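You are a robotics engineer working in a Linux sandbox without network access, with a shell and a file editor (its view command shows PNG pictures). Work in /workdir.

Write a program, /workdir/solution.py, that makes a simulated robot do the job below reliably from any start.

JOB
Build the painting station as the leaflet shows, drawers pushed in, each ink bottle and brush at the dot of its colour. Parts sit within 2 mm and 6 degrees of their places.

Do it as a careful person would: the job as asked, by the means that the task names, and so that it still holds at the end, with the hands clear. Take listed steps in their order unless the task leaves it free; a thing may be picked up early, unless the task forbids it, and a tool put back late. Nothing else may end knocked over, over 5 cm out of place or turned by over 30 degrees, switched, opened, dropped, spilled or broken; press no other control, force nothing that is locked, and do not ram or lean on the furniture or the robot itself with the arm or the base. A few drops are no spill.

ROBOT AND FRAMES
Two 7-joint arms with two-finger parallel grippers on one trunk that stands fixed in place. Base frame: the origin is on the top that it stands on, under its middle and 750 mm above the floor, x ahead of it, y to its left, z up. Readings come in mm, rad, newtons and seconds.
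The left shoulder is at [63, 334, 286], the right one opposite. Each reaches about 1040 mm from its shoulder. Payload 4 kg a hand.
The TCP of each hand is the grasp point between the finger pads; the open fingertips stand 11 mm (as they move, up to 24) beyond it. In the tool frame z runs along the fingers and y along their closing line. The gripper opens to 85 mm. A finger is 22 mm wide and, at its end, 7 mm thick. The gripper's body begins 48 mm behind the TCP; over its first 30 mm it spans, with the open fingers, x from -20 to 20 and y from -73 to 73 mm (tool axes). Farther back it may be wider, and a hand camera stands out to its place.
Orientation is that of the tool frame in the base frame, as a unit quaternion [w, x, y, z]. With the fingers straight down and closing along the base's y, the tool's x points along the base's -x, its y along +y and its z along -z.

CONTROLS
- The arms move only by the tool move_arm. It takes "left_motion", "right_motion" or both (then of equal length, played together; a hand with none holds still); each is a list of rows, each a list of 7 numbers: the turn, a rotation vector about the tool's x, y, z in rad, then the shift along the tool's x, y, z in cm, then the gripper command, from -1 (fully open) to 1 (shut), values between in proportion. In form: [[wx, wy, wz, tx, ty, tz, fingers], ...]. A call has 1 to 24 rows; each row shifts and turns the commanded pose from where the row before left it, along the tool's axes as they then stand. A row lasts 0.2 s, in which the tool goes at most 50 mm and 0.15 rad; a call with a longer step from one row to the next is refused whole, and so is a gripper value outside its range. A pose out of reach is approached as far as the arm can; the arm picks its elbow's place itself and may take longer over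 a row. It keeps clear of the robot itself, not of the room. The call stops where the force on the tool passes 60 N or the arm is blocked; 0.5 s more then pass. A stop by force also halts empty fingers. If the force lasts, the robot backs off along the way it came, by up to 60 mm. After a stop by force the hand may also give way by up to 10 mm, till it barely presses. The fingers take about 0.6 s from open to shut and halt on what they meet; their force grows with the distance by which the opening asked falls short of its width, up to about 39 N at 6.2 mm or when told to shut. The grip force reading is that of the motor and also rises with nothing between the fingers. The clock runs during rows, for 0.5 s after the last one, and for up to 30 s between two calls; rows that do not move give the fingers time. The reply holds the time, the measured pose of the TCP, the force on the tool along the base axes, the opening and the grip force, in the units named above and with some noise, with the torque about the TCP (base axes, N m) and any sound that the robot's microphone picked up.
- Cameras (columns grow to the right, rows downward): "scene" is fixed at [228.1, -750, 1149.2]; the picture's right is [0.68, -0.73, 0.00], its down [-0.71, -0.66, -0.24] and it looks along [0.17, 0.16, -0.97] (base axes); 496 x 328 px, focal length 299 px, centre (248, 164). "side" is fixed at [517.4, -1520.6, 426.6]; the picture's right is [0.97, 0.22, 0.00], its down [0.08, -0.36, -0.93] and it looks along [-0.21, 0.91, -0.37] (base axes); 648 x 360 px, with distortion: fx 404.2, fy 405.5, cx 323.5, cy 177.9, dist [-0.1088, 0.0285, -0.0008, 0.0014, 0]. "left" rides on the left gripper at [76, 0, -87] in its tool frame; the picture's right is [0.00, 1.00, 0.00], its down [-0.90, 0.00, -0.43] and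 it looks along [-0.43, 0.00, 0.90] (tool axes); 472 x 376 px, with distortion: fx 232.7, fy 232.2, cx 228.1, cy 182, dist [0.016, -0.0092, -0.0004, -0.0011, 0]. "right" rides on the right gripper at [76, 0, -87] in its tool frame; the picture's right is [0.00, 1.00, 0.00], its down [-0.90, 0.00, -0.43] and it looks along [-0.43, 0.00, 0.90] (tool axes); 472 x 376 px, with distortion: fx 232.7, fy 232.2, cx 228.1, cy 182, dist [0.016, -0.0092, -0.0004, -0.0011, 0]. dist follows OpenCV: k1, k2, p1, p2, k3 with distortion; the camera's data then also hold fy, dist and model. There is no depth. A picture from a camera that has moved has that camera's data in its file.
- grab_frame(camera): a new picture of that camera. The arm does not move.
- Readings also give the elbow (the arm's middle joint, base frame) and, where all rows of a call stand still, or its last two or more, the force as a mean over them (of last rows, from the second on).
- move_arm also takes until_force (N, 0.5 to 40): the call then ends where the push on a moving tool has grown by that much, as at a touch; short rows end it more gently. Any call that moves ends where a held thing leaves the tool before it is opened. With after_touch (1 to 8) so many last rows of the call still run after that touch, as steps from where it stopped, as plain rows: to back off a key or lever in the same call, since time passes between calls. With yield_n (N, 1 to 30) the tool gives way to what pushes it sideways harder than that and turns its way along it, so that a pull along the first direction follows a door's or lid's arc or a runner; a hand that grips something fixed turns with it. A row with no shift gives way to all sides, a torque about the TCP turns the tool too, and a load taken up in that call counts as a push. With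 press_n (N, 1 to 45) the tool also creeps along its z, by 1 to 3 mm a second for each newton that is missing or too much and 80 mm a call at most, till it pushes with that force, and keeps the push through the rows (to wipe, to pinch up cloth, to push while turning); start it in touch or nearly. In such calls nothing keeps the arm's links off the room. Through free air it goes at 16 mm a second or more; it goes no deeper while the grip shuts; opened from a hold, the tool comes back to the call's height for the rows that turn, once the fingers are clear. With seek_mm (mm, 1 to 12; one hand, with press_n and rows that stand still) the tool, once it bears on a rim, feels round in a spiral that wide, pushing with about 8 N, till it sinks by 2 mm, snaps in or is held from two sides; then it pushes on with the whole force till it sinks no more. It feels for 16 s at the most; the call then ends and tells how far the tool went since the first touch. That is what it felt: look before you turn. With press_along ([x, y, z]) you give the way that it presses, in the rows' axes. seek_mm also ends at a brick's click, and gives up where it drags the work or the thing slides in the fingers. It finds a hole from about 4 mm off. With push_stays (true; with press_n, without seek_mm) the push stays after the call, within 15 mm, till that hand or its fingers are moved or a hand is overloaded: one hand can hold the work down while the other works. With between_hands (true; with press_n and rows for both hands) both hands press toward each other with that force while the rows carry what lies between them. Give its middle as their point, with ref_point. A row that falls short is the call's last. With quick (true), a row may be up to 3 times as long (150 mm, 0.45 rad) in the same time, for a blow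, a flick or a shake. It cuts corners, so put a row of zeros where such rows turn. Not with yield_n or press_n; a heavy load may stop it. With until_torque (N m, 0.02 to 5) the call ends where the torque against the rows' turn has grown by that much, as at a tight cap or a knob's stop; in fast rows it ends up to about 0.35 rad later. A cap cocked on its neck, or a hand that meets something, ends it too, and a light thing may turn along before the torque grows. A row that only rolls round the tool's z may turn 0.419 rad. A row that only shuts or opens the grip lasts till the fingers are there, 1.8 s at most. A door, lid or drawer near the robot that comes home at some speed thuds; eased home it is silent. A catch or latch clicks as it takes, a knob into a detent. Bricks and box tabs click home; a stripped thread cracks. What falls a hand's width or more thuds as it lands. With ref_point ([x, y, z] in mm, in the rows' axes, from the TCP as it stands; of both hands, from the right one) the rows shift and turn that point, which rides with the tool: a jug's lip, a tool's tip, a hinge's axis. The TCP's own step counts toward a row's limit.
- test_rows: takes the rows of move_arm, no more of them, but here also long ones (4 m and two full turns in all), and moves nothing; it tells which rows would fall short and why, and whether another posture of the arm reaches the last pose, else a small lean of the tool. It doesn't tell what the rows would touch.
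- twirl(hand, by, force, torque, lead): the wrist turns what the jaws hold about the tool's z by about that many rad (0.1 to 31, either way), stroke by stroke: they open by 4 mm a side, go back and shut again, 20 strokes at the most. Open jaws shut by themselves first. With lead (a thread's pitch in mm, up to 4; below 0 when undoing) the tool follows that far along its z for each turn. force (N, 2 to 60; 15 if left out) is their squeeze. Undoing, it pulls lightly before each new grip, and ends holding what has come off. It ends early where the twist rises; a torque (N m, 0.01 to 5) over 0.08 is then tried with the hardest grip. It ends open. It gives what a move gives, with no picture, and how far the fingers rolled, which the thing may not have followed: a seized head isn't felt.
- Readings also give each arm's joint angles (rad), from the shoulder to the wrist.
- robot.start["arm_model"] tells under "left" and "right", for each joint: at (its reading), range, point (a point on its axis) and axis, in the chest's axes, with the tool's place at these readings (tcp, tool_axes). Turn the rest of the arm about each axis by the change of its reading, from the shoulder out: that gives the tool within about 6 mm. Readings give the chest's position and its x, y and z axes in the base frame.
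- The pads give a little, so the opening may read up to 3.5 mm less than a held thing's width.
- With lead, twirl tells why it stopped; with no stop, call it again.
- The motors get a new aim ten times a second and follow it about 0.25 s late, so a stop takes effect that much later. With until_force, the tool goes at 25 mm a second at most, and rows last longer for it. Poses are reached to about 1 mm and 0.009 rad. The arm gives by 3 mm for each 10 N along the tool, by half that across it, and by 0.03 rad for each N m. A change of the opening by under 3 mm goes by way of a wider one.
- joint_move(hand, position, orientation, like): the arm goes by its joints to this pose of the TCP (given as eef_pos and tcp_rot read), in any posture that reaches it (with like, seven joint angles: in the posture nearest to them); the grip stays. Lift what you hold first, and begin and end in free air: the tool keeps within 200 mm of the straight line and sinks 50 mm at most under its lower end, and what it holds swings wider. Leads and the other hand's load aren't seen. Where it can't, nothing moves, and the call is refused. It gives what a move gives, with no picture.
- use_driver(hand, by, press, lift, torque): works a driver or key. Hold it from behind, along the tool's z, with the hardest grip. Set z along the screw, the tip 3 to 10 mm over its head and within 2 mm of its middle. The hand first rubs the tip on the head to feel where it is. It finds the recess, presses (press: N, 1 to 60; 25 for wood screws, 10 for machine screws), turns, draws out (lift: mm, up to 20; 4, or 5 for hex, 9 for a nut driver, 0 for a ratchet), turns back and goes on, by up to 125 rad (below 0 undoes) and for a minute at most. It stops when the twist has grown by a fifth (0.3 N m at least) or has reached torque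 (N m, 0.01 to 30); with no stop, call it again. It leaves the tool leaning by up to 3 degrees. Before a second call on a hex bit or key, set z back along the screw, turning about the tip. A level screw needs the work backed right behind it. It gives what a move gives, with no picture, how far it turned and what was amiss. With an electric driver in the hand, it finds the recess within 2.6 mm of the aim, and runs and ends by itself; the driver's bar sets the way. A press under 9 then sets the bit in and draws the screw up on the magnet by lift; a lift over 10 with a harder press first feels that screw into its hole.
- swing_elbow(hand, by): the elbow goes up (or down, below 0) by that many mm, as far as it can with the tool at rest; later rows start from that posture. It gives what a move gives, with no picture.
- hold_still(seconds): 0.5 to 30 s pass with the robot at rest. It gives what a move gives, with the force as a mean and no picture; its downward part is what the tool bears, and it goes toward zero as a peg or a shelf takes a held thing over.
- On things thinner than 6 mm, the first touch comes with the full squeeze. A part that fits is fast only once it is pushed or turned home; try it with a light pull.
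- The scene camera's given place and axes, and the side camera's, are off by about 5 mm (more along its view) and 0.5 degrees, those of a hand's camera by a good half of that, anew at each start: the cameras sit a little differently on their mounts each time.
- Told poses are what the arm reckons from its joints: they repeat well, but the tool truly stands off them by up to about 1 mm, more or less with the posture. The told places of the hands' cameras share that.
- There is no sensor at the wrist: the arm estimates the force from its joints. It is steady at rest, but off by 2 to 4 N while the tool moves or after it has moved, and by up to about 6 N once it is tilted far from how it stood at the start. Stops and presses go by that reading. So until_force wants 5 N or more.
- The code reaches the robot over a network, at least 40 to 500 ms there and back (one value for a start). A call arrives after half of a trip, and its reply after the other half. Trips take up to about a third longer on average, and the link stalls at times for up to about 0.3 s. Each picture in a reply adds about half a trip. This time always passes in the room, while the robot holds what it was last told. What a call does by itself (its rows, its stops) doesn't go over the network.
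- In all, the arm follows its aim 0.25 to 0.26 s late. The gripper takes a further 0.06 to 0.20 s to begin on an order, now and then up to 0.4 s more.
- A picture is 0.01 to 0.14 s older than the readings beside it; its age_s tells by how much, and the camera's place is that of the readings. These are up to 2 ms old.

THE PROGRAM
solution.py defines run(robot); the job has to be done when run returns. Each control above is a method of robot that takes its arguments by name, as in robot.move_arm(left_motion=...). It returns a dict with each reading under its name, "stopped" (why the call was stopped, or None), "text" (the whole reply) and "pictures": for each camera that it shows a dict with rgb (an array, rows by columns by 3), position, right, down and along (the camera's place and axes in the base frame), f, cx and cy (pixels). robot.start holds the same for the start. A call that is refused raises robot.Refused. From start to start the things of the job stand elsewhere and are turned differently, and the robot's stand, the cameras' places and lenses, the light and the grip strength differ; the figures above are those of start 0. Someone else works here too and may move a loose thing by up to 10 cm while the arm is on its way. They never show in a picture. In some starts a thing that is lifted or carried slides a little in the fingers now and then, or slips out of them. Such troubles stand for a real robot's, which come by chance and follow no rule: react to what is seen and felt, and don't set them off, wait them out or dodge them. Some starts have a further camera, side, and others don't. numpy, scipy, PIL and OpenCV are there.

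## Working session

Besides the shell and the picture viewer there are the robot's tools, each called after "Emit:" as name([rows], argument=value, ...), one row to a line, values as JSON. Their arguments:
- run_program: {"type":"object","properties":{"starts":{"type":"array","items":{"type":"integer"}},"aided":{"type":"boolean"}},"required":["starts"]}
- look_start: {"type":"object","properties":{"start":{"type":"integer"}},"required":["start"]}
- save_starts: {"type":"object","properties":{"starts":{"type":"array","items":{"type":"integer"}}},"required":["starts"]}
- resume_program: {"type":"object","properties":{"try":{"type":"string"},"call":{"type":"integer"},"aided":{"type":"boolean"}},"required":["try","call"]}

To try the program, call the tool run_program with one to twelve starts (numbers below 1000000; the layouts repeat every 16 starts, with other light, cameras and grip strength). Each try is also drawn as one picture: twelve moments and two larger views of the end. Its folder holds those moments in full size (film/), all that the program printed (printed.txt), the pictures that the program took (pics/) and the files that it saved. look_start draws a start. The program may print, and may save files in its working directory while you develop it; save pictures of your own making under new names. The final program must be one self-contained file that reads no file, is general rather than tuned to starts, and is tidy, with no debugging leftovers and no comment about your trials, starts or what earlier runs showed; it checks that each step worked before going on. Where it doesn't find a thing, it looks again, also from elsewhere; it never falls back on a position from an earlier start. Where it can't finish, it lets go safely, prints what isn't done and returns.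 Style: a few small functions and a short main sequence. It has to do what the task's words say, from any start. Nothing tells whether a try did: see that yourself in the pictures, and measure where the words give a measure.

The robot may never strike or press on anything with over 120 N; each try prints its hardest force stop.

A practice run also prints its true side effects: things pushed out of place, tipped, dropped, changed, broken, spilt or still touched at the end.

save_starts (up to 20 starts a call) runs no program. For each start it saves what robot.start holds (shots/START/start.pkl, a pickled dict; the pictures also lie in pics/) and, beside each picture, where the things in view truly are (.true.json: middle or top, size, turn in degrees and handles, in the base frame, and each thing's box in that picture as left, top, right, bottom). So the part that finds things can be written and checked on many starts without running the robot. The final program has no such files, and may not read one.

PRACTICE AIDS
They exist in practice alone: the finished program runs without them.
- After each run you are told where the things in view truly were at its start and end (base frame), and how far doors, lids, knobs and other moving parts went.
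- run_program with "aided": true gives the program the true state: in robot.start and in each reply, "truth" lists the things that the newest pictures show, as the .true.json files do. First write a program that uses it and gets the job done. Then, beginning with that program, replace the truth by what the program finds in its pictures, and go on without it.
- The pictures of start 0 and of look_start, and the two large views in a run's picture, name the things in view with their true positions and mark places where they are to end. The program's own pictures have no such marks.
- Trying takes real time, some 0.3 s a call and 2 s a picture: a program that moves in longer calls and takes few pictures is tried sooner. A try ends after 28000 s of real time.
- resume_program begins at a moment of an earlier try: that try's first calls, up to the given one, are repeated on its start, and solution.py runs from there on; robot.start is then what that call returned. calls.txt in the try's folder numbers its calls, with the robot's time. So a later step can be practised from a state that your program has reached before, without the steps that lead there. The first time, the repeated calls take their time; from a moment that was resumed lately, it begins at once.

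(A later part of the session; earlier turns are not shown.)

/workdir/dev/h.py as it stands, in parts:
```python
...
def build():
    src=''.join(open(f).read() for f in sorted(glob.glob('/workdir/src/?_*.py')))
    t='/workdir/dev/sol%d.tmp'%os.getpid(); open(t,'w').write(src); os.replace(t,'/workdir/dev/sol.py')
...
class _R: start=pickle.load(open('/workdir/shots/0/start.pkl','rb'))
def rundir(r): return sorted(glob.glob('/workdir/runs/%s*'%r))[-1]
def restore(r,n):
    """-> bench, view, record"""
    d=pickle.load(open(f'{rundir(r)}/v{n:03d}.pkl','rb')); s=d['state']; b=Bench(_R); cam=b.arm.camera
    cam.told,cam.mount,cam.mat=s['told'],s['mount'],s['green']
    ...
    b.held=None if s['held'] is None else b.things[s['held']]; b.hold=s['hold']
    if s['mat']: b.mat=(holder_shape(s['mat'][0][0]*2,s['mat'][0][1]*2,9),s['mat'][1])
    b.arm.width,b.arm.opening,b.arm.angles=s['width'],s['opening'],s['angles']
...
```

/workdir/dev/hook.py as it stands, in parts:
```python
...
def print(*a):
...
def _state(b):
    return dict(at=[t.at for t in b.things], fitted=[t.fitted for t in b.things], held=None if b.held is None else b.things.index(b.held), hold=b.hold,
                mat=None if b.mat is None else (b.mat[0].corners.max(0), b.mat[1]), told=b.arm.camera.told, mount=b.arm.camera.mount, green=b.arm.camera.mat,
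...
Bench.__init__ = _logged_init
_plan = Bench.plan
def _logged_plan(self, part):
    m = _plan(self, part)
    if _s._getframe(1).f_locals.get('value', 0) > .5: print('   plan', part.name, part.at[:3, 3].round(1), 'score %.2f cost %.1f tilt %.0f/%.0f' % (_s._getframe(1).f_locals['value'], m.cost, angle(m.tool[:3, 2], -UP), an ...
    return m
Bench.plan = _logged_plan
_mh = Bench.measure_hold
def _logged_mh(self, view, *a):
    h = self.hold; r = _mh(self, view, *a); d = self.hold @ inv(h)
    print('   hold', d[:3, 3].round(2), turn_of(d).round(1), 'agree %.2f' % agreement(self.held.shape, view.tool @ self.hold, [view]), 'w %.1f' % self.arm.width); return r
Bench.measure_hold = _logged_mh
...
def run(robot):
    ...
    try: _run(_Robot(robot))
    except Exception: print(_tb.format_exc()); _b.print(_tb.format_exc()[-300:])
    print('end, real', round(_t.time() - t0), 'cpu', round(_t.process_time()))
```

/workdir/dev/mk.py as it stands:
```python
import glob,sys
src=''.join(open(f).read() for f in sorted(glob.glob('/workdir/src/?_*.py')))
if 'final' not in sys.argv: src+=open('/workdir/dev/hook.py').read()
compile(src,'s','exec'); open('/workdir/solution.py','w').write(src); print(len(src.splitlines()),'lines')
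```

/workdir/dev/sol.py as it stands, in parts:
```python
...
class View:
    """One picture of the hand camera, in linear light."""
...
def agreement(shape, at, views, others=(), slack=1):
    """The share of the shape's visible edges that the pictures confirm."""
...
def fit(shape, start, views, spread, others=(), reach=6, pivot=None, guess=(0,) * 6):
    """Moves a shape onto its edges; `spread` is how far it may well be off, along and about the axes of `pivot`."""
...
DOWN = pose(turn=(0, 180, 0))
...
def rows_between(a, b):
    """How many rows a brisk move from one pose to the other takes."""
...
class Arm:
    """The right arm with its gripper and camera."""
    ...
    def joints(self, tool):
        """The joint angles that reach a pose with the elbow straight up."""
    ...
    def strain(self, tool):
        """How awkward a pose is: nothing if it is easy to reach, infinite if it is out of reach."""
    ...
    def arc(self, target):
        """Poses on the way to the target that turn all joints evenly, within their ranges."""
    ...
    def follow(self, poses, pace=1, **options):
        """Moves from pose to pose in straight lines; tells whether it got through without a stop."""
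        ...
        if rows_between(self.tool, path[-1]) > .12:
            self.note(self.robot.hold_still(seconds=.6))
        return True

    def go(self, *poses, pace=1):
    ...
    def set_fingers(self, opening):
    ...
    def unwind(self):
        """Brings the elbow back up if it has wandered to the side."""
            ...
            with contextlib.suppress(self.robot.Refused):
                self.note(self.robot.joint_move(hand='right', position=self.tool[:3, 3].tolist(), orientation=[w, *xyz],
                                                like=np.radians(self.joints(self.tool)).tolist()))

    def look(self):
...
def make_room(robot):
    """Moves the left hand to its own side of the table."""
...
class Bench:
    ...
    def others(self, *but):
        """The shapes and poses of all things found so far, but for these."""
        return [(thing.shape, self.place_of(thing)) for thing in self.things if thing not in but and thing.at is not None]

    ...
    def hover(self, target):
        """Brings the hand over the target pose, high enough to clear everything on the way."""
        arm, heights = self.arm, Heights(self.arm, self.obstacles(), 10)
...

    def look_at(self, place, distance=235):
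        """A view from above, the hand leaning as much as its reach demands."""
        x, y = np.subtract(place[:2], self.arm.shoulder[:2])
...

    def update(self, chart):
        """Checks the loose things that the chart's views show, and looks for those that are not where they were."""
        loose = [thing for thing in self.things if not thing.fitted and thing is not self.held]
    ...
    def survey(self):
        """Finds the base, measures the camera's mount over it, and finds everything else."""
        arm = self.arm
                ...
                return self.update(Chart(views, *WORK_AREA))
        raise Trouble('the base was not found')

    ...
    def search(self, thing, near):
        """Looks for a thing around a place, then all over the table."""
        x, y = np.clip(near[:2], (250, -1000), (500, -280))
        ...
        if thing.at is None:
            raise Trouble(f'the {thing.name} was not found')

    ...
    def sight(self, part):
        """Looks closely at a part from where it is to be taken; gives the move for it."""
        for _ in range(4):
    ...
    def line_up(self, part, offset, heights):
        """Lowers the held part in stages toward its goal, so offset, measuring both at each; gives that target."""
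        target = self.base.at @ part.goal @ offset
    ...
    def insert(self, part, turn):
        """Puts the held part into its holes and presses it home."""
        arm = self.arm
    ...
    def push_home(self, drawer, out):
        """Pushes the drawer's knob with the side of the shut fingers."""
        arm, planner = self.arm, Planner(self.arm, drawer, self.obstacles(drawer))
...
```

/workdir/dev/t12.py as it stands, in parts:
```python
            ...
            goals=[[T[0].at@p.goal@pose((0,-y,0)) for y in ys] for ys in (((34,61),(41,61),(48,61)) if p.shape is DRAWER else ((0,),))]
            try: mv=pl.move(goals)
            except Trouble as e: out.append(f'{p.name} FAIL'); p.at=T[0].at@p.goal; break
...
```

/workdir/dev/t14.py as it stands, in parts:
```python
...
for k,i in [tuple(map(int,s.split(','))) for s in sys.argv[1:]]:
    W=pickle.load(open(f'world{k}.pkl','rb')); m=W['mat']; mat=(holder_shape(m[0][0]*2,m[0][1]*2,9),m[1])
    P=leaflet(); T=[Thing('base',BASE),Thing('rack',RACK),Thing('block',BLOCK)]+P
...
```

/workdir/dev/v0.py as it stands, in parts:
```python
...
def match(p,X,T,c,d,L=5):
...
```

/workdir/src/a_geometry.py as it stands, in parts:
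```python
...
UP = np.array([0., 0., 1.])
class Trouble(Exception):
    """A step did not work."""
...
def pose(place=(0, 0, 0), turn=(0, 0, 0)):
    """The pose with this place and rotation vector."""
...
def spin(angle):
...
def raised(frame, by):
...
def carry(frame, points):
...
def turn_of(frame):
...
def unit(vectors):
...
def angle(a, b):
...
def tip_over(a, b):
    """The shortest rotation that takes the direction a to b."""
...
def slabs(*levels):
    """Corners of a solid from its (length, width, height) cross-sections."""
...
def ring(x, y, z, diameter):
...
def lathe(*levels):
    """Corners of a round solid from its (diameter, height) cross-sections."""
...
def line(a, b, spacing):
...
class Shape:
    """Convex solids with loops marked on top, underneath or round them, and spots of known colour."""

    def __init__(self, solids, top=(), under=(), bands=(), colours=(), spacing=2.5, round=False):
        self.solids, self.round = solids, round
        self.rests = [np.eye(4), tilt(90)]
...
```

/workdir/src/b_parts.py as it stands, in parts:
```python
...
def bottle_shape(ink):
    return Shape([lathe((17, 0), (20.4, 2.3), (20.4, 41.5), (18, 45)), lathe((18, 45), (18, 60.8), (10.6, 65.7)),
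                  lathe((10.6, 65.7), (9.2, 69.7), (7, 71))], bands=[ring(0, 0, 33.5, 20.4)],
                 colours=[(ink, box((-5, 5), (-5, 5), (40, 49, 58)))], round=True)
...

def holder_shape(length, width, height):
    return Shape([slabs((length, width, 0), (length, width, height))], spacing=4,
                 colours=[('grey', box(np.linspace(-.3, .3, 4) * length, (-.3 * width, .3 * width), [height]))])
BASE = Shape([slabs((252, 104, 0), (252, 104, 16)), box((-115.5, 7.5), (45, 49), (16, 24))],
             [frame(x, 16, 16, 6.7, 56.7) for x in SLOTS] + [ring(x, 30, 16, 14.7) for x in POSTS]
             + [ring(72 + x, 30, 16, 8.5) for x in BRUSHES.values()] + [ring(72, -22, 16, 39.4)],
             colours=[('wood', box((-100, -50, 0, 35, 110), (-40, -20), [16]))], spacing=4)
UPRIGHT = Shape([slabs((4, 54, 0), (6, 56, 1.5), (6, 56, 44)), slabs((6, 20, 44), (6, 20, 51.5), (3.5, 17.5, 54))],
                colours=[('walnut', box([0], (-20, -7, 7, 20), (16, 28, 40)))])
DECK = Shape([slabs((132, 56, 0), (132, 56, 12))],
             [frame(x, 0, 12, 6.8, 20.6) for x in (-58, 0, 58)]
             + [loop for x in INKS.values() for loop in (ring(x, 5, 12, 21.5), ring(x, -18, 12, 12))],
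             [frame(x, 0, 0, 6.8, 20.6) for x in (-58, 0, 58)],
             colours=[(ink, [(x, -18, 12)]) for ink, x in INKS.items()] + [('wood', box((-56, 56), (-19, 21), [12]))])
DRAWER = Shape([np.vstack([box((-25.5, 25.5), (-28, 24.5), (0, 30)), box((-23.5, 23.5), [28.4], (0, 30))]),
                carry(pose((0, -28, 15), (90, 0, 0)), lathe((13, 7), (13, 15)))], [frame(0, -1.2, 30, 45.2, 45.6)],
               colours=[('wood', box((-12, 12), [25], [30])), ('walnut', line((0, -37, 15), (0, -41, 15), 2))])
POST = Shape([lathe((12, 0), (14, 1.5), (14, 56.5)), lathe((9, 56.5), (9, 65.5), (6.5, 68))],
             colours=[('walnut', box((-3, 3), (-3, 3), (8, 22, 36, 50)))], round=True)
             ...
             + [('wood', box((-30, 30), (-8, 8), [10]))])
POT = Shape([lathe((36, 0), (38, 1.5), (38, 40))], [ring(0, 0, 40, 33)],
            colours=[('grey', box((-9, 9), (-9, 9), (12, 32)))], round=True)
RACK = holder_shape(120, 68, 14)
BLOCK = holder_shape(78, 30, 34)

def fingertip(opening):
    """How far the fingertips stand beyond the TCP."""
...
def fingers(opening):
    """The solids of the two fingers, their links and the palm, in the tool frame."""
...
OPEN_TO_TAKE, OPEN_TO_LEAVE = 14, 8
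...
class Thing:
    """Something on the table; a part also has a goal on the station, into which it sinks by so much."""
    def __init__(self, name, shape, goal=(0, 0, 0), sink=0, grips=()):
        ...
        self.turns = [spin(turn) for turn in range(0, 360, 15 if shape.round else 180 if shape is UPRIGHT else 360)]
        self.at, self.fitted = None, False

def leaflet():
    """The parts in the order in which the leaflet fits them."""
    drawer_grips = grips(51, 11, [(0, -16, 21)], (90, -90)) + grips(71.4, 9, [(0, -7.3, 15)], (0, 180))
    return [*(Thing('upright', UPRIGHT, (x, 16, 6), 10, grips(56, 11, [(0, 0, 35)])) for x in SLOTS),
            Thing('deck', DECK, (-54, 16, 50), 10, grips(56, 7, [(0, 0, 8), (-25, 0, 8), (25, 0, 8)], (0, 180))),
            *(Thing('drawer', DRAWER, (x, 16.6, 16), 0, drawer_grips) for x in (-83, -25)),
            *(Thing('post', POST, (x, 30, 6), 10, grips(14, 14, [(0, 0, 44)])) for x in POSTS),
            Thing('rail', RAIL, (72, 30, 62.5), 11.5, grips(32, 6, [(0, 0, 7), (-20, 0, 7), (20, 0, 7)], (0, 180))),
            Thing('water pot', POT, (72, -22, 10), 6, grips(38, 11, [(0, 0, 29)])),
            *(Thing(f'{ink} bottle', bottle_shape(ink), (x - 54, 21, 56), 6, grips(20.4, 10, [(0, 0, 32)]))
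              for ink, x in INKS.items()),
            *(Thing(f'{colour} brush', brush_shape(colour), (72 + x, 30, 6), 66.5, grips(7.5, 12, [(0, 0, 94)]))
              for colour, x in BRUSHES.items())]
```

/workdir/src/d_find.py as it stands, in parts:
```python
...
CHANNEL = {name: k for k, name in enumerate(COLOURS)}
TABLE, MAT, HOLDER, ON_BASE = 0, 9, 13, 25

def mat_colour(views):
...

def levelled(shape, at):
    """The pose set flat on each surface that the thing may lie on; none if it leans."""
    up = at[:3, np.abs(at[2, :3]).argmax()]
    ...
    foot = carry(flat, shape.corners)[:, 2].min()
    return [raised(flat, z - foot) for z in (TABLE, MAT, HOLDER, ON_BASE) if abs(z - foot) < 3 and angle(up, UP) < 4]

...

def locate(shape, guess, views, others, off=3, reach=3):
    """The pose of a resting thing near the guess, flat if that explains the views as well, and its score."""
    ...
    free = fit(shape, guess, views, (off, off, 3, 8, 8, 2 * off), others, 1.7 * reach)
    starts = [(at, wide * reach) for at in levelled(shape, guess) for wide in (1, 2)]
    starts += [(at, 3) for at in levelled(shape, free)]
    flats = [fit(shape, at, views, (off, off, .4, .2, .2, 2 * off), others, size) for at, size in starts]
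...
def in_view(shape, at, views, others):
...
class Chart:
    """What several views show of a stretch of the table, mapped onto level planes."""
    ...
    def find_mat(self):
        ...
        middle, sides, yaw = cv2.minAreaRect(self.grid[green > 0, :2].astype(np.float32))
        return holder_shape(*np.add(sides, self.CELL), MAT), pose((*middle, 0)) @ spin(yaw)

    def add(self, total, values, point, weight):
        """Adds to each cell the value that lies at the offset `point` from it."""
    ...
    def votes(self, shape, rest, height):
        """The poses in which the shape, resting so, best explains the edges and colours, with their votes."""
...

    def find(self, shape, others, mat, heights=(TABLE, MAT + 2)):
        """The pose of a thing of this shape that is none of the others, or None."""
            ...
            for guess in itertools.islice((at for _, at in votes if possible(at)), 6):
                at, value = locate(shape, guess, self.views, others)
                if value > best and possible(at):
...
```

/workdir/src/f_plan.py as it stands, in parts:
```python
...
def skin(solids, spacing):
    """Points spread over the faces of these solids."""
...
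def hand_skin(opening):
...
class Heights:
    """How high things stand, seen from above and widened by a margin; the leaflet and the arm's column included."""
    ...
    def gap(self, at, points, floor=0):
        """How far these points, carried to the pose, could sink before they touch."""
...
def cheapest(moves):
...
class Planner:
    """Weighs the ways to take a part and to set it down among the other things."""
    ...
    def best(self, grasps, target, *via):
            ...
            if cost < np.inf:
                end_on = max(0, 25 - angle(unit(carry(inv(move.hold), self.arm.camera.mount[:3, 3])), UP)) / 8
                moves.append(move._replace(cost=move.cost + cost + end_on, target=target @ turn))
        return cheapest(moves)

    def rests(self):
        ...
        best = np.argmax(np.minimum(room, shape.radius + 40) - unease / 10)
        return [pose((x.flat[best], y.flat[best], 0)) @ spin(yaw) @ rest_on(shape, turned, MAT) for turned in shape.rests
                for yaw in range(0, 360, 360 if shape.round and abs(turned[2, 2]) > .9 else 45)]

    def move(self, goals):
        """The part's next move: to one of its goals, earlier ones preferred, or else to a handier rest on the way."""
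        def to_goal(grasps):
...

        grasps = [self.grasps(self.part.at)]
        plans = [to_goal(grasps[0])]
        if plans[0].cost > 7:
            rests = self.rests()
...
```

View /workdir/v/a.png

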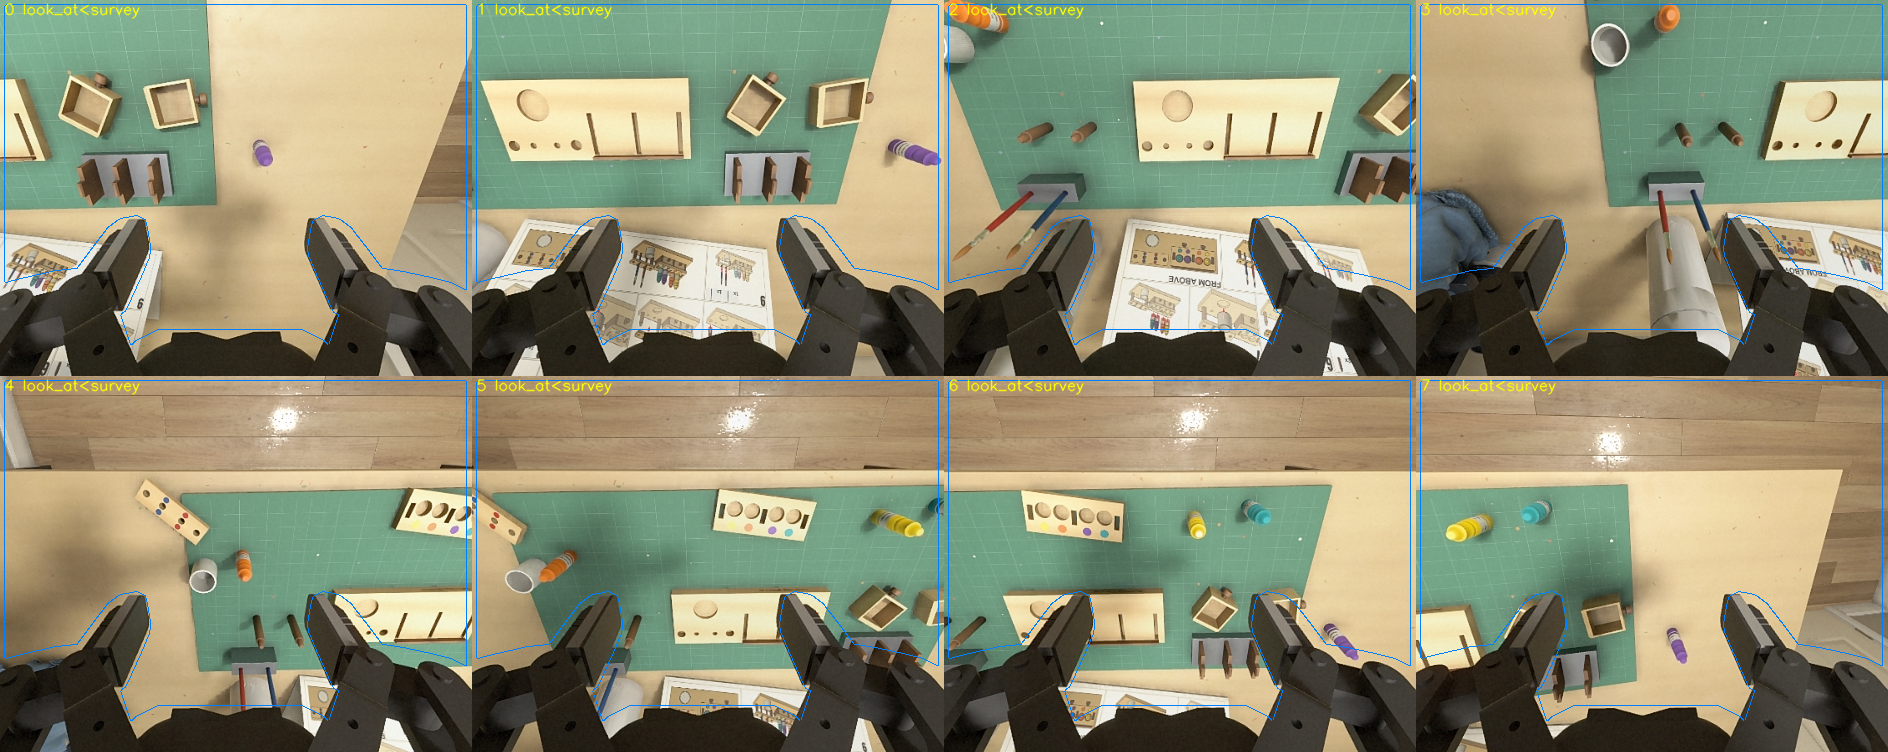

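```bash
cd /workdir && python - <<'E'
def sub(p,*pairs):
    p='/workdir/src/'+p; s=open(p).read()
    for a,b in pairs:
        assert a in s,(p,a); s=s.replace(a,b)
    open(p,'w').write(s)
sub('a_geometry.py',
 ("colours=(), spacing=2.5, round=False):\n        self.solids, self.round = solids, round","colours=(), spacing=2.5, round=False, floor=None):\n        self.solids, self.round, self.floor = solids, round, floor"),
 ("and spots of known colour.\"\"\"","and spots of known colour.\n\n    `floor` is the height at which things rest on or in it.\n    \"\"\""))
sub('b_parts.py',
 ("""[lathe((17, 0), (20.4, 2.3), (20.4, 41.5), (18, 45)), lathe((18, 45), (18, 60.8), (10.6, 65.7)),
                  lathe((10.6, 65.7), (9.2, 69.7), (7, 71))], bands=[ring(0, 0, 33.5, 20.4)],""",
  """[lathe((19.5, 0), (20.6, .6), (20.6, 43.5), (18, 46)), lathe((18, 46), (18, 61), (11.5, 65)),
                  lathe((11.5, 65), (9.7, 70), (7.5, 71.3))], bands=[ring(0, 0, 34.2, 20.6)],"""),
 ("def holder_shape(length, width, height):\n    return Shape([slabs((length, width, 0), (length, width, height))], spacing=4,","def holder_shape(length, width, height, floor):\n    return Shape([slabs((length, width, 0), (length, width, height))], spacing=4, floor=floor,"),
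 ("(-40, -20), [16]))], spacing=4)","(-40, -20), [16]))], spacing=4, floor=16)"),
 ("slabs((4, 54, 0), (6, 56, 1.5), (6, 56, 44)), slabs((6, 20, 44), (6, 20, 51.5), (3.5, 17.5, 54))","slabs((4.5, 54.5, 0), (6, 56, 1.5), (6, 56, 43)), slabs((6, 20, 43), (6, 20, 52.5), (3.5, 17.5, 54))"),
 ("(-19, 21), [12]))])","(-19, 21), [12]))],\n             floor=12)"),
 ("lathe((12, 0), (14, 1.5), (14, 56.5)), lathe((9, 56.5), (9, 65.5), (6.5, 68))","lathe((12.2, 0), (14, 1.5), (14, 56.2)), lathe((9, 56.2), (9, 65.3), (6.5, 68))"),
 ("lathe((36, 0), (38, 1.5), (38, 40))], [ring(0, 0, 40, 33)]","lathe((37, 0), (38, 1), (38, 40))], [ring(0, 0, 40, 34)]"),
 ("holder_shape(120, 68, 14)","holder_shape(120, 68, 14, 4)"),("holder_shape(78, 30, 34)","holder_shape(78, 30, 34, 5)"),
 ("(x, 16, 6), 10,","(x, 16, 4), 12,"),("(-54, 16, 50), 10,","(-54, 16, 47), 11,"),("(x, 30, 6), 10,","(x, 30, 4), 12,"),("(72, 30, 62.5), 11.5","(72, 30, 60.2), 12"),
 ("(x - 54, 21, 56), 6,","(x - 54, 21, 51), 8,"),("(72 + x, 30, 6), 66.5","(72 + x, 30, 4), 66"),
 ("        self.at, self.fitted = None, False","        self.rests = shape.rests['brush' in name:]\n        self.at, self.fitted = None, False"))
sub('d_find.py',
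 ("TABLE, MAT, HOLDER, ON_BASE = 0, 9, 13, 25","TABLE, MAT = 0, 9"),
 ('''def levelled(shape, at):
    """The pose set flat on each surface that the thing may lie on; none if it leans."""''','''def floors(place, things):
    """The heights at which something over this place may rest, among these things."""
    heights = [TABLE]
    for shape, at in things:
        outside = (np.abs(carry(inv(at), place)) - shape.corners.max(0))[:2].max()
        if shape.floor and outside < 8:
            heights = [at[2, 3] + shape.floor] + (heights if outside > -8 else [])
    return heights


def levelled(shape, at, things):
    """The pose set flat on each surface that the thing may lie on; none if it leans."""'''),
 ("    return [raised(flat, z - foot) for z in (TABLE, MAT, HOLDER, ON_BASE) if abs(z - foot) < 3 and angle(up, UP) < 4]",
  "    return [raised(flat, z - foot) for z in floors(middle[:3, 3], things) if abs(z - foot) < 5.5 and angle(up, UP) < 4]"),
 ("def locate(shape, guess, views, others, off=3, reach=3):","def locate(shape, guess, views, others, mat, off=3, reach=3):"),
 ("levelled(shape, guess)","levelled(shape, guess, [mat, *others])"),("levelled(shape, free)","levelled(shape, free, [mat, *others])"),
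 ("holder_shape(*np.add(sides, self.CELL), MAT)","holder_shape(*np.add(sides, self.CELL), MAT, MAT)"),
 ("locate(shape, guess, self.views, others)","locate(shape, guess, self.views, others, mat)"),
 ("    def find(self, shape, others, mat,",'''    def find_base(self, mat):
        """Roughly where the base is; each view is judged alone, as they need not agree before calibration."""
        guesses = [at @ spin(turn) for _, at in self.votes(BASE, 0, MAT)[:2] for turn in (0, 180)]
        fits = [[locate(BASE, at, [view], [], mat, 6, 5) for view in self.views] for at in guesses]
        return max(max(fits, key=lambda row: sum(value for _, value in row)), key=lambda pair: pair[1])[0]

    def find(self, shape, others, mat,'''))
sub('f_plan.py',
 ('''                end_on = max(0, 25 - angle(unit(carry(inv(move.hold), self.arm.camera.mount[:3, 3])), UP)) / 8
                moves.append(move._replace(cost=move.cost + cost + end_on, target=target @ turn))
        return cheapest(moves)
''','''                cost += self.blindness(target @ turn, move.hold)
                moves.append(move._replace(cost=move.cost + cost, target=target @ turn))
        return cheapest(moves)

    def blindness(self, at, hold):
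        """How badly the camera sees a part so held just above this pose: end on, or with its foot hidden."""
        eye = carry(inv(hold), self.arm.camera.mount[:3, 3])
        hidden = self.tight.gap(raised(at, self.part.sink + 7), line((0, 0, 0), eye, 3)) < 0
        return max(0, 25 - angle(unit(eye), UP)) / 8 + 1.5 * hidden
'''),
 ("for turned in shape.rests\n","for turned in self.part.rests\n"),
 ('''    def move(self, goals):
        """The part's next move: to one of its goals, earlier ones preferred, or else to a handier rest on the way."""''',
  '''    def move(self, grasps, goals, detour=False):
        """The part's next move: to one of its goals, earlier ones preferred, or else to a handier rest on the way."""'''),
 ('''        grasps = [self.grasps(self.part.at)]
        plans = [to_goal(grasps[0])]
''','''        direct = to_goal(grasps)
        grasps, plans = [grasps], [direct._replace(cost=direct.cost + 30 * detour)]
'''))
s=open('/workdir/dev/h.py').read().replace("s['mat'][0][1]*2,9)","s['mat'][0][1]*2,9,9)"); open('/workdir/dev/h.py','w').write(s)
E
sed -i 's/m\[0\]\[1\]\*2,9)/m[0][1]*2,9,9)/; s/pl.move(goals)/pl.move(pl.grasps(p.at),goals)/' dev/t12.py dev/t14.py
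cat > src/g_job.py <<'E'
# ---------------------------------------------------------------- the work

WORK_AREA = (100, 620), (-1170, -130)
SURVEY = [(x, y) for x, ys in ((270, (-960, -720, -500, -280)), (430, (-280, -500, -720, -960))) for y in ys]
DRAWER_SET_DOWN, DRAWER_LET_GO = 61, (34, 41, 48)


class Bench:
    """What is known of the things on the table, and how the hand looks for them."""

    def __init__(self, robot):
        self.arm, self.parts, self.base = Arm(robot), leaflet(), Thing('base', BASE)
        self.things = [self.base, Thing('rack', RACK), Thing('block', BLOCK),
                       *sorted(self.parts, key=lambda part: part.shape in (DRAWER, POST))]
        self.mat = self.held = self.hold = self.held_width = None

    def place_of(self, thing):
        if thing is self.held:
            return self.arm.tool @ self.hold
        return self.base.at @ thing.goal if thing.fitted else thing.at

    def others(self, *but):
        """The shapes and poses of all things found so far, but for these."""
        return [(thing.shape, self.place_of(thing)) for thing in self.things if thing not in but and thing.at is not None]

    def obstacles(self, *but):
        return ([self.mat] if self.mat else []) + self.others(self.held, *but)

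    def hover(self, target):
        """Brings the hand over the target pose, high enough to clear everything on the way."""
        arm, heights = self.arm, Heights(self.arm, self.obstacles(), 10)
        load = hand_skin(round(arm.width if self.held else arm.opening))
        if self.held:
            load = np.vstack([load, carry(self.hold, self.held.shape.points)])
        path = arm.arc(target)
        floor = 80 if norm(target[:2, 3] - arm.tool[:2, 3]) > 70 else 0
        level = max(at[2, 3] + 15 - heights.gap(at, load, floor) for at in path)
        arm.go(*(raised(at, max(0, level - at[2, 3])) for at in path))
        arm.unwind()

    def look_at(self, place, distance=235):
        """A view from above, the hand leaning as much as its reach demands."""
        x, y = np.subtract(place[:2], self.arm.shoulder[:2])
        leans = (pose((*place[:2], MAT), unit(np.array([y, -x, 0])) * lean) for lean in range(-20, 45, 5))
        self.hover(min((at @ spin(180) @ DOWN @ pose(-UP * distance) for at in leans),
                       key=lambda tool: self.arm.strain(tool) + angle(tool[:3, 2], -UP) / 25))
        return self.arm.look()

    def update(self, chart):
        """Checks the loose things that the chart's views show, and looks for those that are not where they were."""
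        loose = [thing for thing in self.things if not thing.fitted and thing is not self.held]
        for thing in loose:
            if thing.at is not None and in_view(thing.shape, thing.at, chart.views, self.others(thing)):
                at, value = locate(thing.shape, thing.at, chart.views, self.others(thing), self.mat)
                thing.at = at if value > .55 else None
        for thing in loose:
            if thing.at is None:
                thing.at = chart.find(thing.shape, self.others(thing), self.mat)

    def survey(self):
        """Finds the base, measures the camera's mount over it, and finds everything else."""
        arm = self.arm
        arm.go(raised(arm.tool, max(0, 350 - arm.tool[2, 3])))
        for _ in range(3):
            views = [self.look_at(place) for place in SURVEY]
            arm.camera.mat = mat_colour(views)
            chart = Chart(views, *WORK_AREA)
            self.base.at = chart.find_base(chart.find_mat())
            if self.calibrate():
                chart = Chart(views, *WORK_AREA)
                self.mat = chart.find_mat()
                return self.update(chart)
        raise Trouble('the base was not found')

    def calibrate(self):
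        x, y = self.base.at[:2, 3] - self.arm.shoulder[:2]
        views = []
        for roll in (135, 45, -45, -135):
            self.hover(pose((*self.base.at[:2, 3], 140)) @ spin(np.degrees(np.arctan2(y, x)) + 180 + roll) @ DOWN)
            views.append(self.arm.look())
        flat = tip_over(self.base.at[:3, 2], UP) @ self.base.at
        flat[:3, 3] = *self.base.at[:2, 3], MAT
        self.base.at = calibrate(self.arm.camera, views, flat)
        return min(agreement(BASE, self.base.at, [view]) for view in views) > .7

    def search(self, thing, near):
        """Looks for a thing around a place, then all over the table."""
        x, y = np.clip(near[:2], (270, -1000), (450, -280))
        if not self.held:
            self.arm.opening = 85
        self.update(Chart([self.look_at((x, y + side)) for side in (-70, 70)], WORK_AREA[0], (y - 240, y + 240)))
        if thing.at is None:
            self.update(Chart([self.look_at(place) for place in SURVEY], *WORK_AREA))
        if thing.at is None:
            raise Trouble(f'the {thing.name} was not found')

    def measure_hold(self, view, resting=False):
        """Measures how the part lies in the fingers; once lifted, it may slide down or pivot between the pads."""
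        shape, others, tool = self.held.shape, self.others(self.held), view.tool
        if abs(self.arm.width - self.held_width) > 3.5:
            raise Trouble('it is not in the fingers')
        across = spin(np.degrees(np.arctan2(-tool[0, 1], tool[1, 1])))
        pivot = pose(carry(tool, UP * (fingertip(self.held_width) - 8))) @ across

        def measured(spread, reach, down=0, swing=0):
            at = fit(shape, tool @ self.hold, [view], spread, others, reach, pivot, (0, 0, -down, 0, swing, 0))
            return agreement(shape, at, [view], others), inv(tool) @ at

        value, hold = measured((1.5, 1.5, .1, .3, .2, 2) if resting else (.2, .3, 2, .3, 2, .2), 6)
        if value < .62 and not resting:
            tries = [measured((1, .3, 10, .3, 15, .3), 8, down, swing) for down in (-6, 0, 6, 12) for swing in range(-24, 25, 8)]
            value, hold = max([(value + .08, hold), *tries], key=lambda pair: pair[0])
        self.hold = hold

    def measure_goal(self, part, view):
        """The part's goal, measured against the base or, for a bottle, the deck."""
        at = fit(BASE, self.base.at, [view], (2, 2, .3, .15, .15, 1), self.others(self.base), 5)
        if agreement(BASE, at, [view], self.others(self.base)) < .45:
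            self.search(self.base, self.base.at[:3, 3])
            raise Trouble('the base was not where it had been')
        self.base.at = at
        if 'bottle' not in part.name:
            return at @ part.goal
        deck = next(thing for thing in self.parts if thing.shape is DECK)
        at = fit(DECK, self.place_of(deck), [view], (1, 1, .3, .15, .15, .7), self.others(deck), 4)
        return at @ inv(deck.goal) @ part.goal


class Builder(Bench):
    """Takes parts and fits them."""

    def plan(self, part, detour=False):
        goal, planner = self.base.at @ part.goal, Planner(self.arm, part, self.obstacles(part))
        goals = [[goal]]
        if part.shape is DRAWER:
            goals = [[goal @ pose((0, -out, 0)) for out in (end, DRAWER_SET_DOWN)] for end in DRAWER_LET_GO]
        grasps = [Move(0, self.arm.tool, self.hold, self.held_width)] if self.held else planner.grasps(part.at)
        return planner.move(grasps, goals, detour)

    def sight(self, part):
        """Looks closely at a part from where it is to be taken; gives the move for it."""
        for _ in range(4):
            if part.at is None:
                self.search(part, self.arm.tool[:3, 3])
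            move = self.plan(part)
            self.arm.opening = min(move.width + OPEN_TO_TAKE + 15, 85)
            self.hover(move.tool @ pose(-UP * 70))
            at, value = locate(part.shape, part.at, [self.arm.look()], self.others(part), self.mat, 4, 6)
            if value > .5:
                part.at = at
                return self.plan(part)
            self.search(part, part.at[:3, 3])
        raise Trouble('it does not show clearly')

    def take(self, part):
        """Grips a part and lifts it clear."""
        arm, move = self.arm, self.sight(part)
        arm.opening = min(move.width + OPEN_TO_TAKE, 85)
        self.hover(raised(move.tool, 40))
        if not arm.follow([move.tool], .14, until_force=10):
            raise Trouble('the fingers met something beside it')
        arm.set_fingers(0)
        view = arm.look()
        self.held, self.hold, self.held_width = part, inv(arm.tool) @ move.tool @ move.hold, move.width
        self.measure_hold(view, resting=True)
        arm.go(raised(arm.tool, 45), pace=.4)

    def tool_for(self, at):
        return at @ inv(self.hold)

    def let_go(self):
        self.held.at, self.held = self.place_of(self.held), None
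        self.arm.set_fingers(self.arm.width + OPEN_TO_LEAVE)
        self.arm.go(raised(self.arm.tool, 50), pace=.5)

    def lower_to(self, at):
        """Brings the held part to a pose and measures its hold there; gives the view."""
        before = self.hold
        self.arm.go(self.tool_for(at), pace=.7)
        view = self.arm.look()
        self.measure_hold(view)
        if rows_between(before, self.hold) > .6:
            raise Trouble('it has shifted in the fingers')
        return view

    def set_down(self, at):
        self.hover(self.tool_for(raised(at, 20)))
        self.lower_to(raised(at, 20))
        self.arm.follow([self.tool_for(raised(at, z)) for z in (8, -3)], .1, until_force=6)
        self.let_go()

    def line_up(self, part, offset, heights):
        """Lowers the held part in stages toward its goal, so offset, measuring both at each; gives that target."""
        target = self.base.at @ part.goal @ offset
        self.hover(self.tool_for(raised(target, heights[0])))
        for height in heights:
            target = self.measure_goal(part, self.lower_to(raised(target, height))) @ offset
        return target

    def insert(self, part, turn):
        """Puts the held part into its holes and presses it home."""
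        arm, target = self.arm, self.line_up(part, turn, [part.sink + 35, part.sink + 7])
        entry = self.tool_for(raised(target, part.sink + 2))
        arm.follow([entry, entry, self.tool_for(raised(target, -3))], .14, until_force=12)
        self.measure_hold(arm.look())
        off = inv(target) @ self.place_of(part)
        print('   seat', off[:3, 3].round(2), turn_of(off).round(1), bool(arm.stopped))
        if off[2, 3] > 2.5 or angle(off[:3, 2], UP) > 5:
            raise Trouble('it did not go in')
        self.let_go()

    def slide_in(self, drawer, out):
        """Sets the drawer down before its bay and slides it in as far as the fingers allow."""
        arm = self.arm
        start = self.line_up(drawer, pose((0, -DRAWER_SET_DOWN, 0)), [55, 8])
        end = start @ pose((0, DRAWER_SET_DOWN - out, 0))
        if not arm.follow([self.tool_for(raised(at, .5)) for at in (start, start, end)], .14, until_force=10):
            arm.go(self.tool_for(raised(start, 1)), pace=.2)
            raise Trouble('it did not go in')
        self.let_go()

    def push_home(self, drawer, out):
        """Pushes the drawer's knob with the side of the shut fingers."""
        arm, planner = self.arm, Planner(self.arm, drawer, self.obstacles(drawer))
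        knob, pads = self.base.at @ drawer.goal @ pose((0, -43, 15)), skin(fingers(0)[0:3:2], 1.5)
        pushes = []
        for turn, side, lean in itertools.product((90, -90), range(-30, 31, 10), (-10, 0, 10)):
            hand = spin(turn) @ DOWN @ pose(turn=(side, lean, 0)) @ pose(UP * (7 - fingertip(0)))
            points = carry(hand, pads)
            front = points[np.hypot(points[:, 0], points[:, 2]) < 6, 1].max()
            pushes.append([knob @ pose((0, y - front, 0)) @ hand for y in (-out - 6, .7)])
        costs = [sum(planner.cost(tool, 0) for tool in push) + abs(arm.joints(push[0]) - arm.angles)[6] / 300 for push in pushes]
        if min(costs) == np.inf:
            raise Trouble('its knob is out of reach')
        start, end = pushes[np.argmin(costs)]
        arm.opening = 0
        self.hover(raised(start, 40))
        arm.follow([start, start, end], .14, until_force=10)
        print('   push', (inv(end) @ arm.tool)[:3, 3].round(2), bool(arm.stopped))
        back = pose(-8 * knob[:3, 1]) @ arm.tool
        arm.opening = 20
        arm.go(back, raised(back, 50), pace=.5)

    def sits(self, part, view):
        """Whether the view shows the part at its goal; notes where it is seen."""
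        goal, others = self.measure_goal(part, view), self.others(part)
        part.at = fit(part.shape, goal, [view], (1, 1, .3, .7, .7, 1), others, 3)
        off, value = inv(goal) @ part.at, agreement(part.shape, part.at, [view], others)
        print('   sits', off[:3, 3].round(2), turn_of(off).round(1), round(value, 2))
        return value > .4 and norm(carry(off, part.shape.middle) - part.shape.middle) < 2.5

    def advance(self, part, detour):
        """Makes the part's next move: onto the station, or to the mat for another grip."""
        if not self.held:
            self.take(part)
        target = self.plan(part, detour).target
        offset = inv(self.base.at @ part.goal) @ target
        if abs(offset[0, 3]) + abs(offset[2, 3]) > .01:
            return self.set_down(target)
        if part.shape is DRAWER:
            self.slide_in(part, -offset[1, 3])
            self.push_home(part, -offset[1, 3])
        else:
            self.insert(part, offset)
        part.fitted = self.sits(part, self.arm.look())

    def recover(self):
        """Gets the hand into free air after a step has failed."""
        arm = self.arm
        if self.held and abs(arm.width - self.held_width) > 3.5:
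            self.held.at = self.held = None
        if not self.held:
            arm.opening = min(max(arm.opening, arm.width + OPEN_TO_LEAVE), 85)
        arm.follow([arm.tool, arm.tool, raised(arm.tool, 30)], .3)

    def fit_part(self, part):
        failures = 0
        for _ in range(12):
            try:
                self.advance(part, detour=failures % 4 == 3)
            except Trouble as trouble:
                print(f'{part.name}: {trouble}')
                failures += 1
                self.recover()
            if part.fitted:
                return
        raise Trouble(f'the {part.name} could not be fitted')


def run(robot):
    make_room(robot)
    builder = Builder(robot)
    builder.survey()
    for part in builder.parts:
        print(part.name)
        builder.fit_part(part)
    builder.look_at(builder.base.at[:3, 3])
E
python - <<'E'
p='/workdir/dev/hook.py'; s=open(p).read()
s=s.replace("_plan = Bench.plan\ndef _logged_plan(self, part):\n    m = _plan(self, part)","_plan = Builder.plan\ndef _logged_plan(self, part, *a):\n    m = _plan(self, part, *a)").replace("Bench.plan = _logged_plan","Builder.plan = _logged_plan")
s=s.replace("def _logged_mh(self, view, *a):\n    h = self.hold; r = _mh(self, view, *a); d = self.hold @ inv(h)","def _logged_mh(self, view, *a, **k):\n    h = self.hold; r = _mh(self, view, *a, **k); d = self.hold @ inv(h); d[:3, 3] = self.hold[:3, 3] - h[:3, 3]")
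s=s.replace("view.tool @ self.hold, [view]), 'w %.1f' % self.arm.width)","view.tool @ self.hold, [view], self.others(self.held)))")
s=s.replace("hold=b.hold,","hold=b.hold, held_width=b.held_width,").replace("; _b.print(_tb.format_exc()[-300:])","; _b.print(_tb.format_exc()[-90:])")
open(p,'w').write(s)
p='/workdir/dev/h.py'; s=open(p).read()
s=s.replace("b=Bench(_R)","b=Builder(_R); b.held_width=s.get('held_width',s['width'])")
open(p,'w').write(s)
E
cat > dev/lg.py <<'E'
# lg.py run [brief] : compact log
import sys,re,glob
for run in sorted(glob.glob('/workdir/runs/%s*'%sys.argv[1])):
    out=''; brief='brief' in sys.argv
    for l in open(run+'/log.txt'):
        m=re.match(r'\[(\d+) (\d+)s c(\d+)\] +(.*)',l)
        if not m: out+='\n'+l.rstrip()[:150]; continue
        n,t,c,r=m.groups(); w=r.split()[0]; N=[float(x) for x in re.findall(r'-?\d+\.?\d*',r)]; f=lambda v:','.join(('%.1f'%x).replace('0.0','0').replace('-0,','0,') for x in v)
        if w in('hold_still',): continue
        if w=='joint_move': out+=' JM'
        elif w=='plan': out+=f' P{N[-4]*100:.0f} z{N[-5]:.0f} t{N[-2]:.0f}/{N[-1]:.0f}' if not brief or N[-4]<.65 else ''
        elif w=='hold': out+=f' h({f(N[:3])};{f(N[4:5])}){N[6]*100:.0f}' if (not brief and (max(map(abs,N[:5]))>.45)) or N[6]<.55 or max(map(abs,N[:5]))>2.5 else '' if brief else f' h{N[6]*100:.0f}'
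        elif w=='goal': out+=f' g({f(N[:3])}){N[6]*100:.0f}' if max(map(abs,N[:3]))>(1.8 if brief else .7) or N[6]<.7 else ''
        elif w=='seat': out+=f' S({f(N[:3])})'+('!' if 'True' in r else '') if not brief or max(map(abs,N[:3]))>1.8 else ''
        elif w=='push': out+=f' U({f(N[:3])})'+('!' if 'True' in r else '') if not brief or 'True' in r else ''
        elif w=='sits': out+=f' V({f(N[:3])}){N[6]*100:.0f}' if not brief or N[6]<.6 or max(map(abs,N[:3]))>1.3 else ''
        elif ':' in r or w=='end,': out+=f' <{n} {t}s {r[:90]}>'
        else: out+=('; ' if brief else '\n')+f'{n} {r[:3]}'
    print('==',run[14:],out)
E
python dev/mk.py; cd dev; python - <<'E'
from h import *
for r in ('014_start4','014_start3'):
    b,v,d=restore(r,0); V=[View(b.arm.camera,restore(r,n)[2]['picture'],85) for n in range(8)]; b.arm.camera.mat=mat_colour(V); t=time.time()
    c=Chart(V,*WORK_AREA); print(c.find_base(c.find_mat())[:3].ravel(),time.time()-t)
E
```

```text
1218 lines
[  -0.02   -1.     -0.01  280.15    1.     -0.02   -0.01 -574.57    0.01   -0.01    1.      8.14] 3.39603853225708
[  -0.01   -1.     -0.    327.88    1.     -0.01   -0.   -586.64    0.     -0.      1.      8.97] 3.5304322242736816
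```

Emit:
run_program(starts=[4,1,0,9], aided=true)

```text
start 4: the program ran to its end; ended at 610 s after 362 calls; force stops 0; side effects: none; picture: runs/015_start4/film.png
truly, at the start (base frame, mm): station base middle [277.0, -580.0, 21.0], turned 91.0 degrees; station upright middle [202.0, -861.0, 40.0], turned 91.0 degrees; station upright middle [201.0, -816.0, 40.0], turned 91.0 degrees; station upright middle [200.0, -771.0, 40.0], turned 91.0 degrees; bottle deck middle [453.0, -586.0, 15.0], turned -98.0 degrees; little drawer middle [304.0, -900.0, 24.0], turned 9.0 degrees; little drawer middle [305.0, -792.0, 24.0], turned 58.0 degrees; rail post middle [269.0, -390.0, 43.0], turned 91.0 degrees; rail post middle [268.0, -330.0, 43.0], turned 91.0 degrees; brush rail middle [457.0, -204.0, 12.0], turned 51.0 degrees; water pot middle [366.0, -244.0, 29.0], turned -132.0 degrees; yellow ink bottle middle [449.0, -751.0, 45.0], turned 115.0 degrees; orange ink bottle middle [389.0, -302.0, 45.0], turned 50.0 degrees; purple ink bottle middle [240.0, -1008.0, 36.0], turned -9.0 degrees; teal ink bottle middle [465.0, -826.0, 45.0], turned -88.0 degrees; red mop brush middle [183.0, -302.0, 94.0], turned 91.0 degrees
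truly, at the end (base frame, mm): station base middle [277.0, -580.0, 21.0], turned 91.0 degrees; station upright middle [262.0, -635.0, 40.0], turned 91.0 degrees; station upright middle [263.0, -693.0, 40.0], turned 91.0 degrees; station upright middle [261.0, -576.0, 40.0], turned 91.0 degrees; bottle deck middle [262.0, -634.0, 62.0], turned 91.0 degrees; little drawer middle [269.0, -664.0, 40.0], turned 91.0 degrees; little drawer middle [268.0, -605.0, 40.0], turned 91.0 degrees; rail post middle [246.0, -467.0, 47.0], turned 38.0 degrees; rail post middle [247.0, -551.0, 47.0], turned -172.0 degrees; brush rail middle [246.0, -509.0, 74.0], turned 91.0 degrees; water pot middle [299.0, -508.0, 39.0], turned -68.0 degrees; yellow ink bottle middle [414.0, -607.0, 45.0], turned 117.0 degrees; orange ink bottle middle [389.0, -302.0, 45.0], turned 50.0 degrees; purple ink bottle middle [240.0, -1008.0, 36.0], turned -9.0 degrees; teal ink bottle middle [465.0, -826.0, 45.0], turned -88.0 degrees; red mop brush middle [183.0, -302.0, 94.0], turned 91.0 degrees
art.name} could not be fitted')
<run_path>.Trouble: the yellow bottle could not be fitted

start 1: the program ran to its end; ended at 307 s after 170 calls; force stops 0; side effects: none; picture: runs/015_start1/film.png
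truly, at the start (base frame, mm): station base middle [275.0, -600.0, 21.0], turned 90.0 degrees; station upright middle [195.0, -880.0, 40.0], turned 90.0 degrees; station upright middle [195.0, -835.0, 40.0], turned 90.0 degrees; station upright middle [195.0, -790.0, 40.0], turned 90.0 degrees; bottle deck middle [409.0, -627.0, 15.0], turned -121.0 degrees; little drawer middle [301.0, -990.0, 15.0], turned 85.0 degrees; little drawer middle [305.0, -789.0, 24.0], turned -74.0 degrees; rail post middle [270.0, -410.0, 43.0], turned 90.0 degrees; rail post middle [270.0, -350.0, 43.0], turned 90.0 degrees; brush rail middle [381.0, -415.0, 14.0], turned 18.0 degrees; water pot middle [207.0, -256.0, 29.0], turned -12.0 degrees; yellow ink bottle middle [423.0, -808.0, 45.0], turned 175.0 degrees; orange ink bottle middle [399.0, -305.0, 45.0], turned -9.0 degrees; purple ink bottle middle [379.0, -912.0, 45.0], turned -50.0 degrees; teal ink bottle middle [451.0, -875.0, 45.0], turned -131.0 degrees; red mop brush middle [185.0, -321.0, 94.0], turned 90.0 degrees
truly, at the end (base frame, mm): station base middle [275.0, -600.0, 21.0], turned 90.0 degrees; station upright middle [423.0, -488.0, 36.0], turned 135.0 degrees; station upright middle [195.0, -835.0, 40.0], turned 90.0 degrees; station upright middle [195.0, -790.0, 40.0], turned 90.0 degrees; bottle deck middle [409.0, -627.0, 15.0], turned -120.0 degrees; little drawer middle [301.0, -990.0, 15.0], turned 85.0 degrees; little drawer middle [305.0, -789.0, 24.0], turned -74.0 degrees; rail post middle [270.0, -410.0, 43.0], turned 90.0 degrees; rail post middle [270.0, -350.0, 43.0], turned 90.0 degrees; brush rail middle [381.0, -415.0, 14.0], turned 18.0 degrees; water pot middle [207.0, -256.0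, 29.0], turned -12.0 degrees; yellow ink bottle middle [423.0, -808.0, 45.0], turned 175.0 degrees; orange ink bottle middle [399.0, -305.0, 45.0], turned -9.0 degrees; purple ink bottle middle [379.0, -912.0, 45.0], turned -50.0 degrees; teal ink bottle middle [451.0, -875.0, 45.0], turned -131.0 degrees; red mop brush middle [185.0, -321.0, 94.0], turned 90.0 degrees
the {part.name} could not be fitted')
<run_path>.Trouble: the upright could not be fitted

start 0: the program ran to its end; ended at 817 s after 394 calls; force stops 0; side effects: none; picture: runs/015_start0/film.png
truly, at the start (base frame, mm): station base middle [246.0, -572.0, 21.0], turned 106.0 degrees; station upright middle [195.0, -880.0, 40.0], turned 90.0 degrees; station upright middle [195.0, -835.0, 40.0], turned 90.0 degrees; station upright middle [195.0, -790.0, 40.0], turned 90.0 degrees; bottle deck middle [426.0, -574.0, 15.0], turned -16.0 degrees; little drawer middle [237.0, -1042.0, 15.0], turned -69.0 degrees; little drawer middle [290.0, -789.0, 24.0], turned 89.0 degrees; rail post middle [270.0, -410.0, 43.0], turned 90.0 degrees; rail post middle [270.0, -350.0, 43.0], turned 90.0 degrees; brush rail middle [391.0, -416.0, 14.0], turned 70.0 degrees; water pot middle [340.0, -277.0, 29.0], turned 159.0 degrees; yellow ink bottle middle [462.0, -779.0, 45.0], turned 147.0 degrees; orange ink bottle middle [400.0, -319.0, 45.0], turned -35.0 degrees; purple ink bottle middle [465.0, -998.0, 10.0], turned 175.0 degrees; teal ink bottle middle [495.0, -821.0, 36.0], turned 137.0 degrees; red mop brush middle [185.0, -321.0, 94.0], turned 90.0 degrees
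truly, at the end (base frame, mm): station base middle [246.0, -572.0, 21.0], turned 106.0 degrees; station upright middle [261.0, -685.0, 40.0], turned 106.0 degrees; station upright middle [245.0, -629.0, 40.0], turned 106.0 degrees; station upright middle [230.0, -573.0, 40.0], turned 106.0 degrees; bottle deck middle [245.0, -629.0, 62.0], turned 106.0 degrees; little drawer middle [244.0, -599.0, 40.0], turned 106.0 degrees; little drawer middle [260.0, -655.0, 40.0], turned 106.0 degrees; rail post middle [209.0, -552.0, 47.0], turned 26.0 degrees; rail post middle [186.0, -471.0, 47.0], turned 61.0 degrees; brush rail middle [198.0, -512.0, 74.0], turned 106.0 degrees; water pot middle [248.0, -497.0, 39.0], turned -178.0 degrees; yellow ink bottle middle [252.0, -670.0, 96.0], turned 125.0 degrees; orange ink bottle middle [245.0, -646.0, 96.0], turned 68.0 degrees; purple ink bottle middle [412.0, -610.0, 45.0], turned -76.0 degrees; teal ink bottle middle [495.0, -821.0, 36.0], turned 137.0 degrees; red mop brush middle [185.0, -321.0, 94.0], turned 90.0 degrees
art.name} could not be fitted')
<run_path>.Trouble: the purple bottle could not be fitted

start 9: the program ran to its end; ended at 717 s after 417 calls; force stops 0; side effects: station brush red is still touched; picture: runs/015_start9/film.png
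truly, at the start (base frame, mm): station base middle [299.0, -539.0, 21.0], turned -89.0 degrees; station upright middle [197.0, -860.0, 40.0], turned 90.0 degrees; station upright middle [197.0, -815.0, 40.0], turned 90.0 degrees; station upright middle [197.0, -770.0, 40.0], turned 90.0 degrees; bottle deck middle [432.0, -590.0, 15.0], turned 90.0 degrees; little drawer middle [322.0, -952.0, 22.0], turned 142.0 degrees; little drawer middle [299.0, -813.0, 24.0], turned 119.0 degrees; rail post middle [272.0, -390.0, 43.0], turned 90.0 degrees; rail post middle [272.0, -330.0, 43.0], turned 90.0 degrees; brush rail middle [425.0, -362.0, 14.0], turned -76.0 degrees; water pot middle [438.0, -207.0, 25.0], turned -6.0 degrees; yellow ink bottle middle [470.0, -717.0, 45.0], turned 78.0 degrees; orange ink bottle middle [337.0, -318.0, 45.0], turned 9.0 degrees; purple ink bottle middle [391.0, -939.0, 45.0], turned -14.0 degrees; teal ink bottle middle [443.0, -786.0, 45.0], turned 129.0 degrees; red mop brush middle [187.0, -301.0, 94.0], turned 90.0 degrees
truly, at the end (base frame, mm): station base middle [300.0, -539.0, 21.0], turned -90.0 degrees; station upright middle [315.0, -427.0, 40.0], turned 91.0 degrees; station upright middle [316.0, -543.0, 40.0], turned 90.0 degrees; station upright middle [316.0, -485.0, 40.0], turned -90.0 degrees; bottle deck middle [316.0, -485.0, 62.0], turned -90.0 degrees; little drawer middle [309.0, -514.0, 40.0], turned -90.0 degrees; little drawer middle [309.0, -456.0, 40.0], turned -90.0 degrees; rail post middle [330.0, -568.0, 47.0], turned 26.0 degrees; rail post middle [331.0, -652.0, 47.0], turned -55.0 degrees; brush rail middle [330.0, -611.0, 74.0], turned -90.0 degrees; water pot middle [278.0, -611.0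, 39.0], turned -88.0 degrees; yellow ink bottle middle [321.0, -444.0, 96.0], turned 73.0 degrees; orange ink bottle middle [321.0, -469.0, 96.0], turned -35.0 degrees; purple ink bottle middle [321.0, -503.0, 96.0], turned -17.0 degrees; teal ink bottle middle [321.0, -527.0, 96.0], turned 131.0 degrees; red mop brush middle [330.0, -600.0, 248.0], turned 151.0 degrees
e {part.name} could not be fitted')
<run_path>.Trouble: the red brush could not be fitted
```

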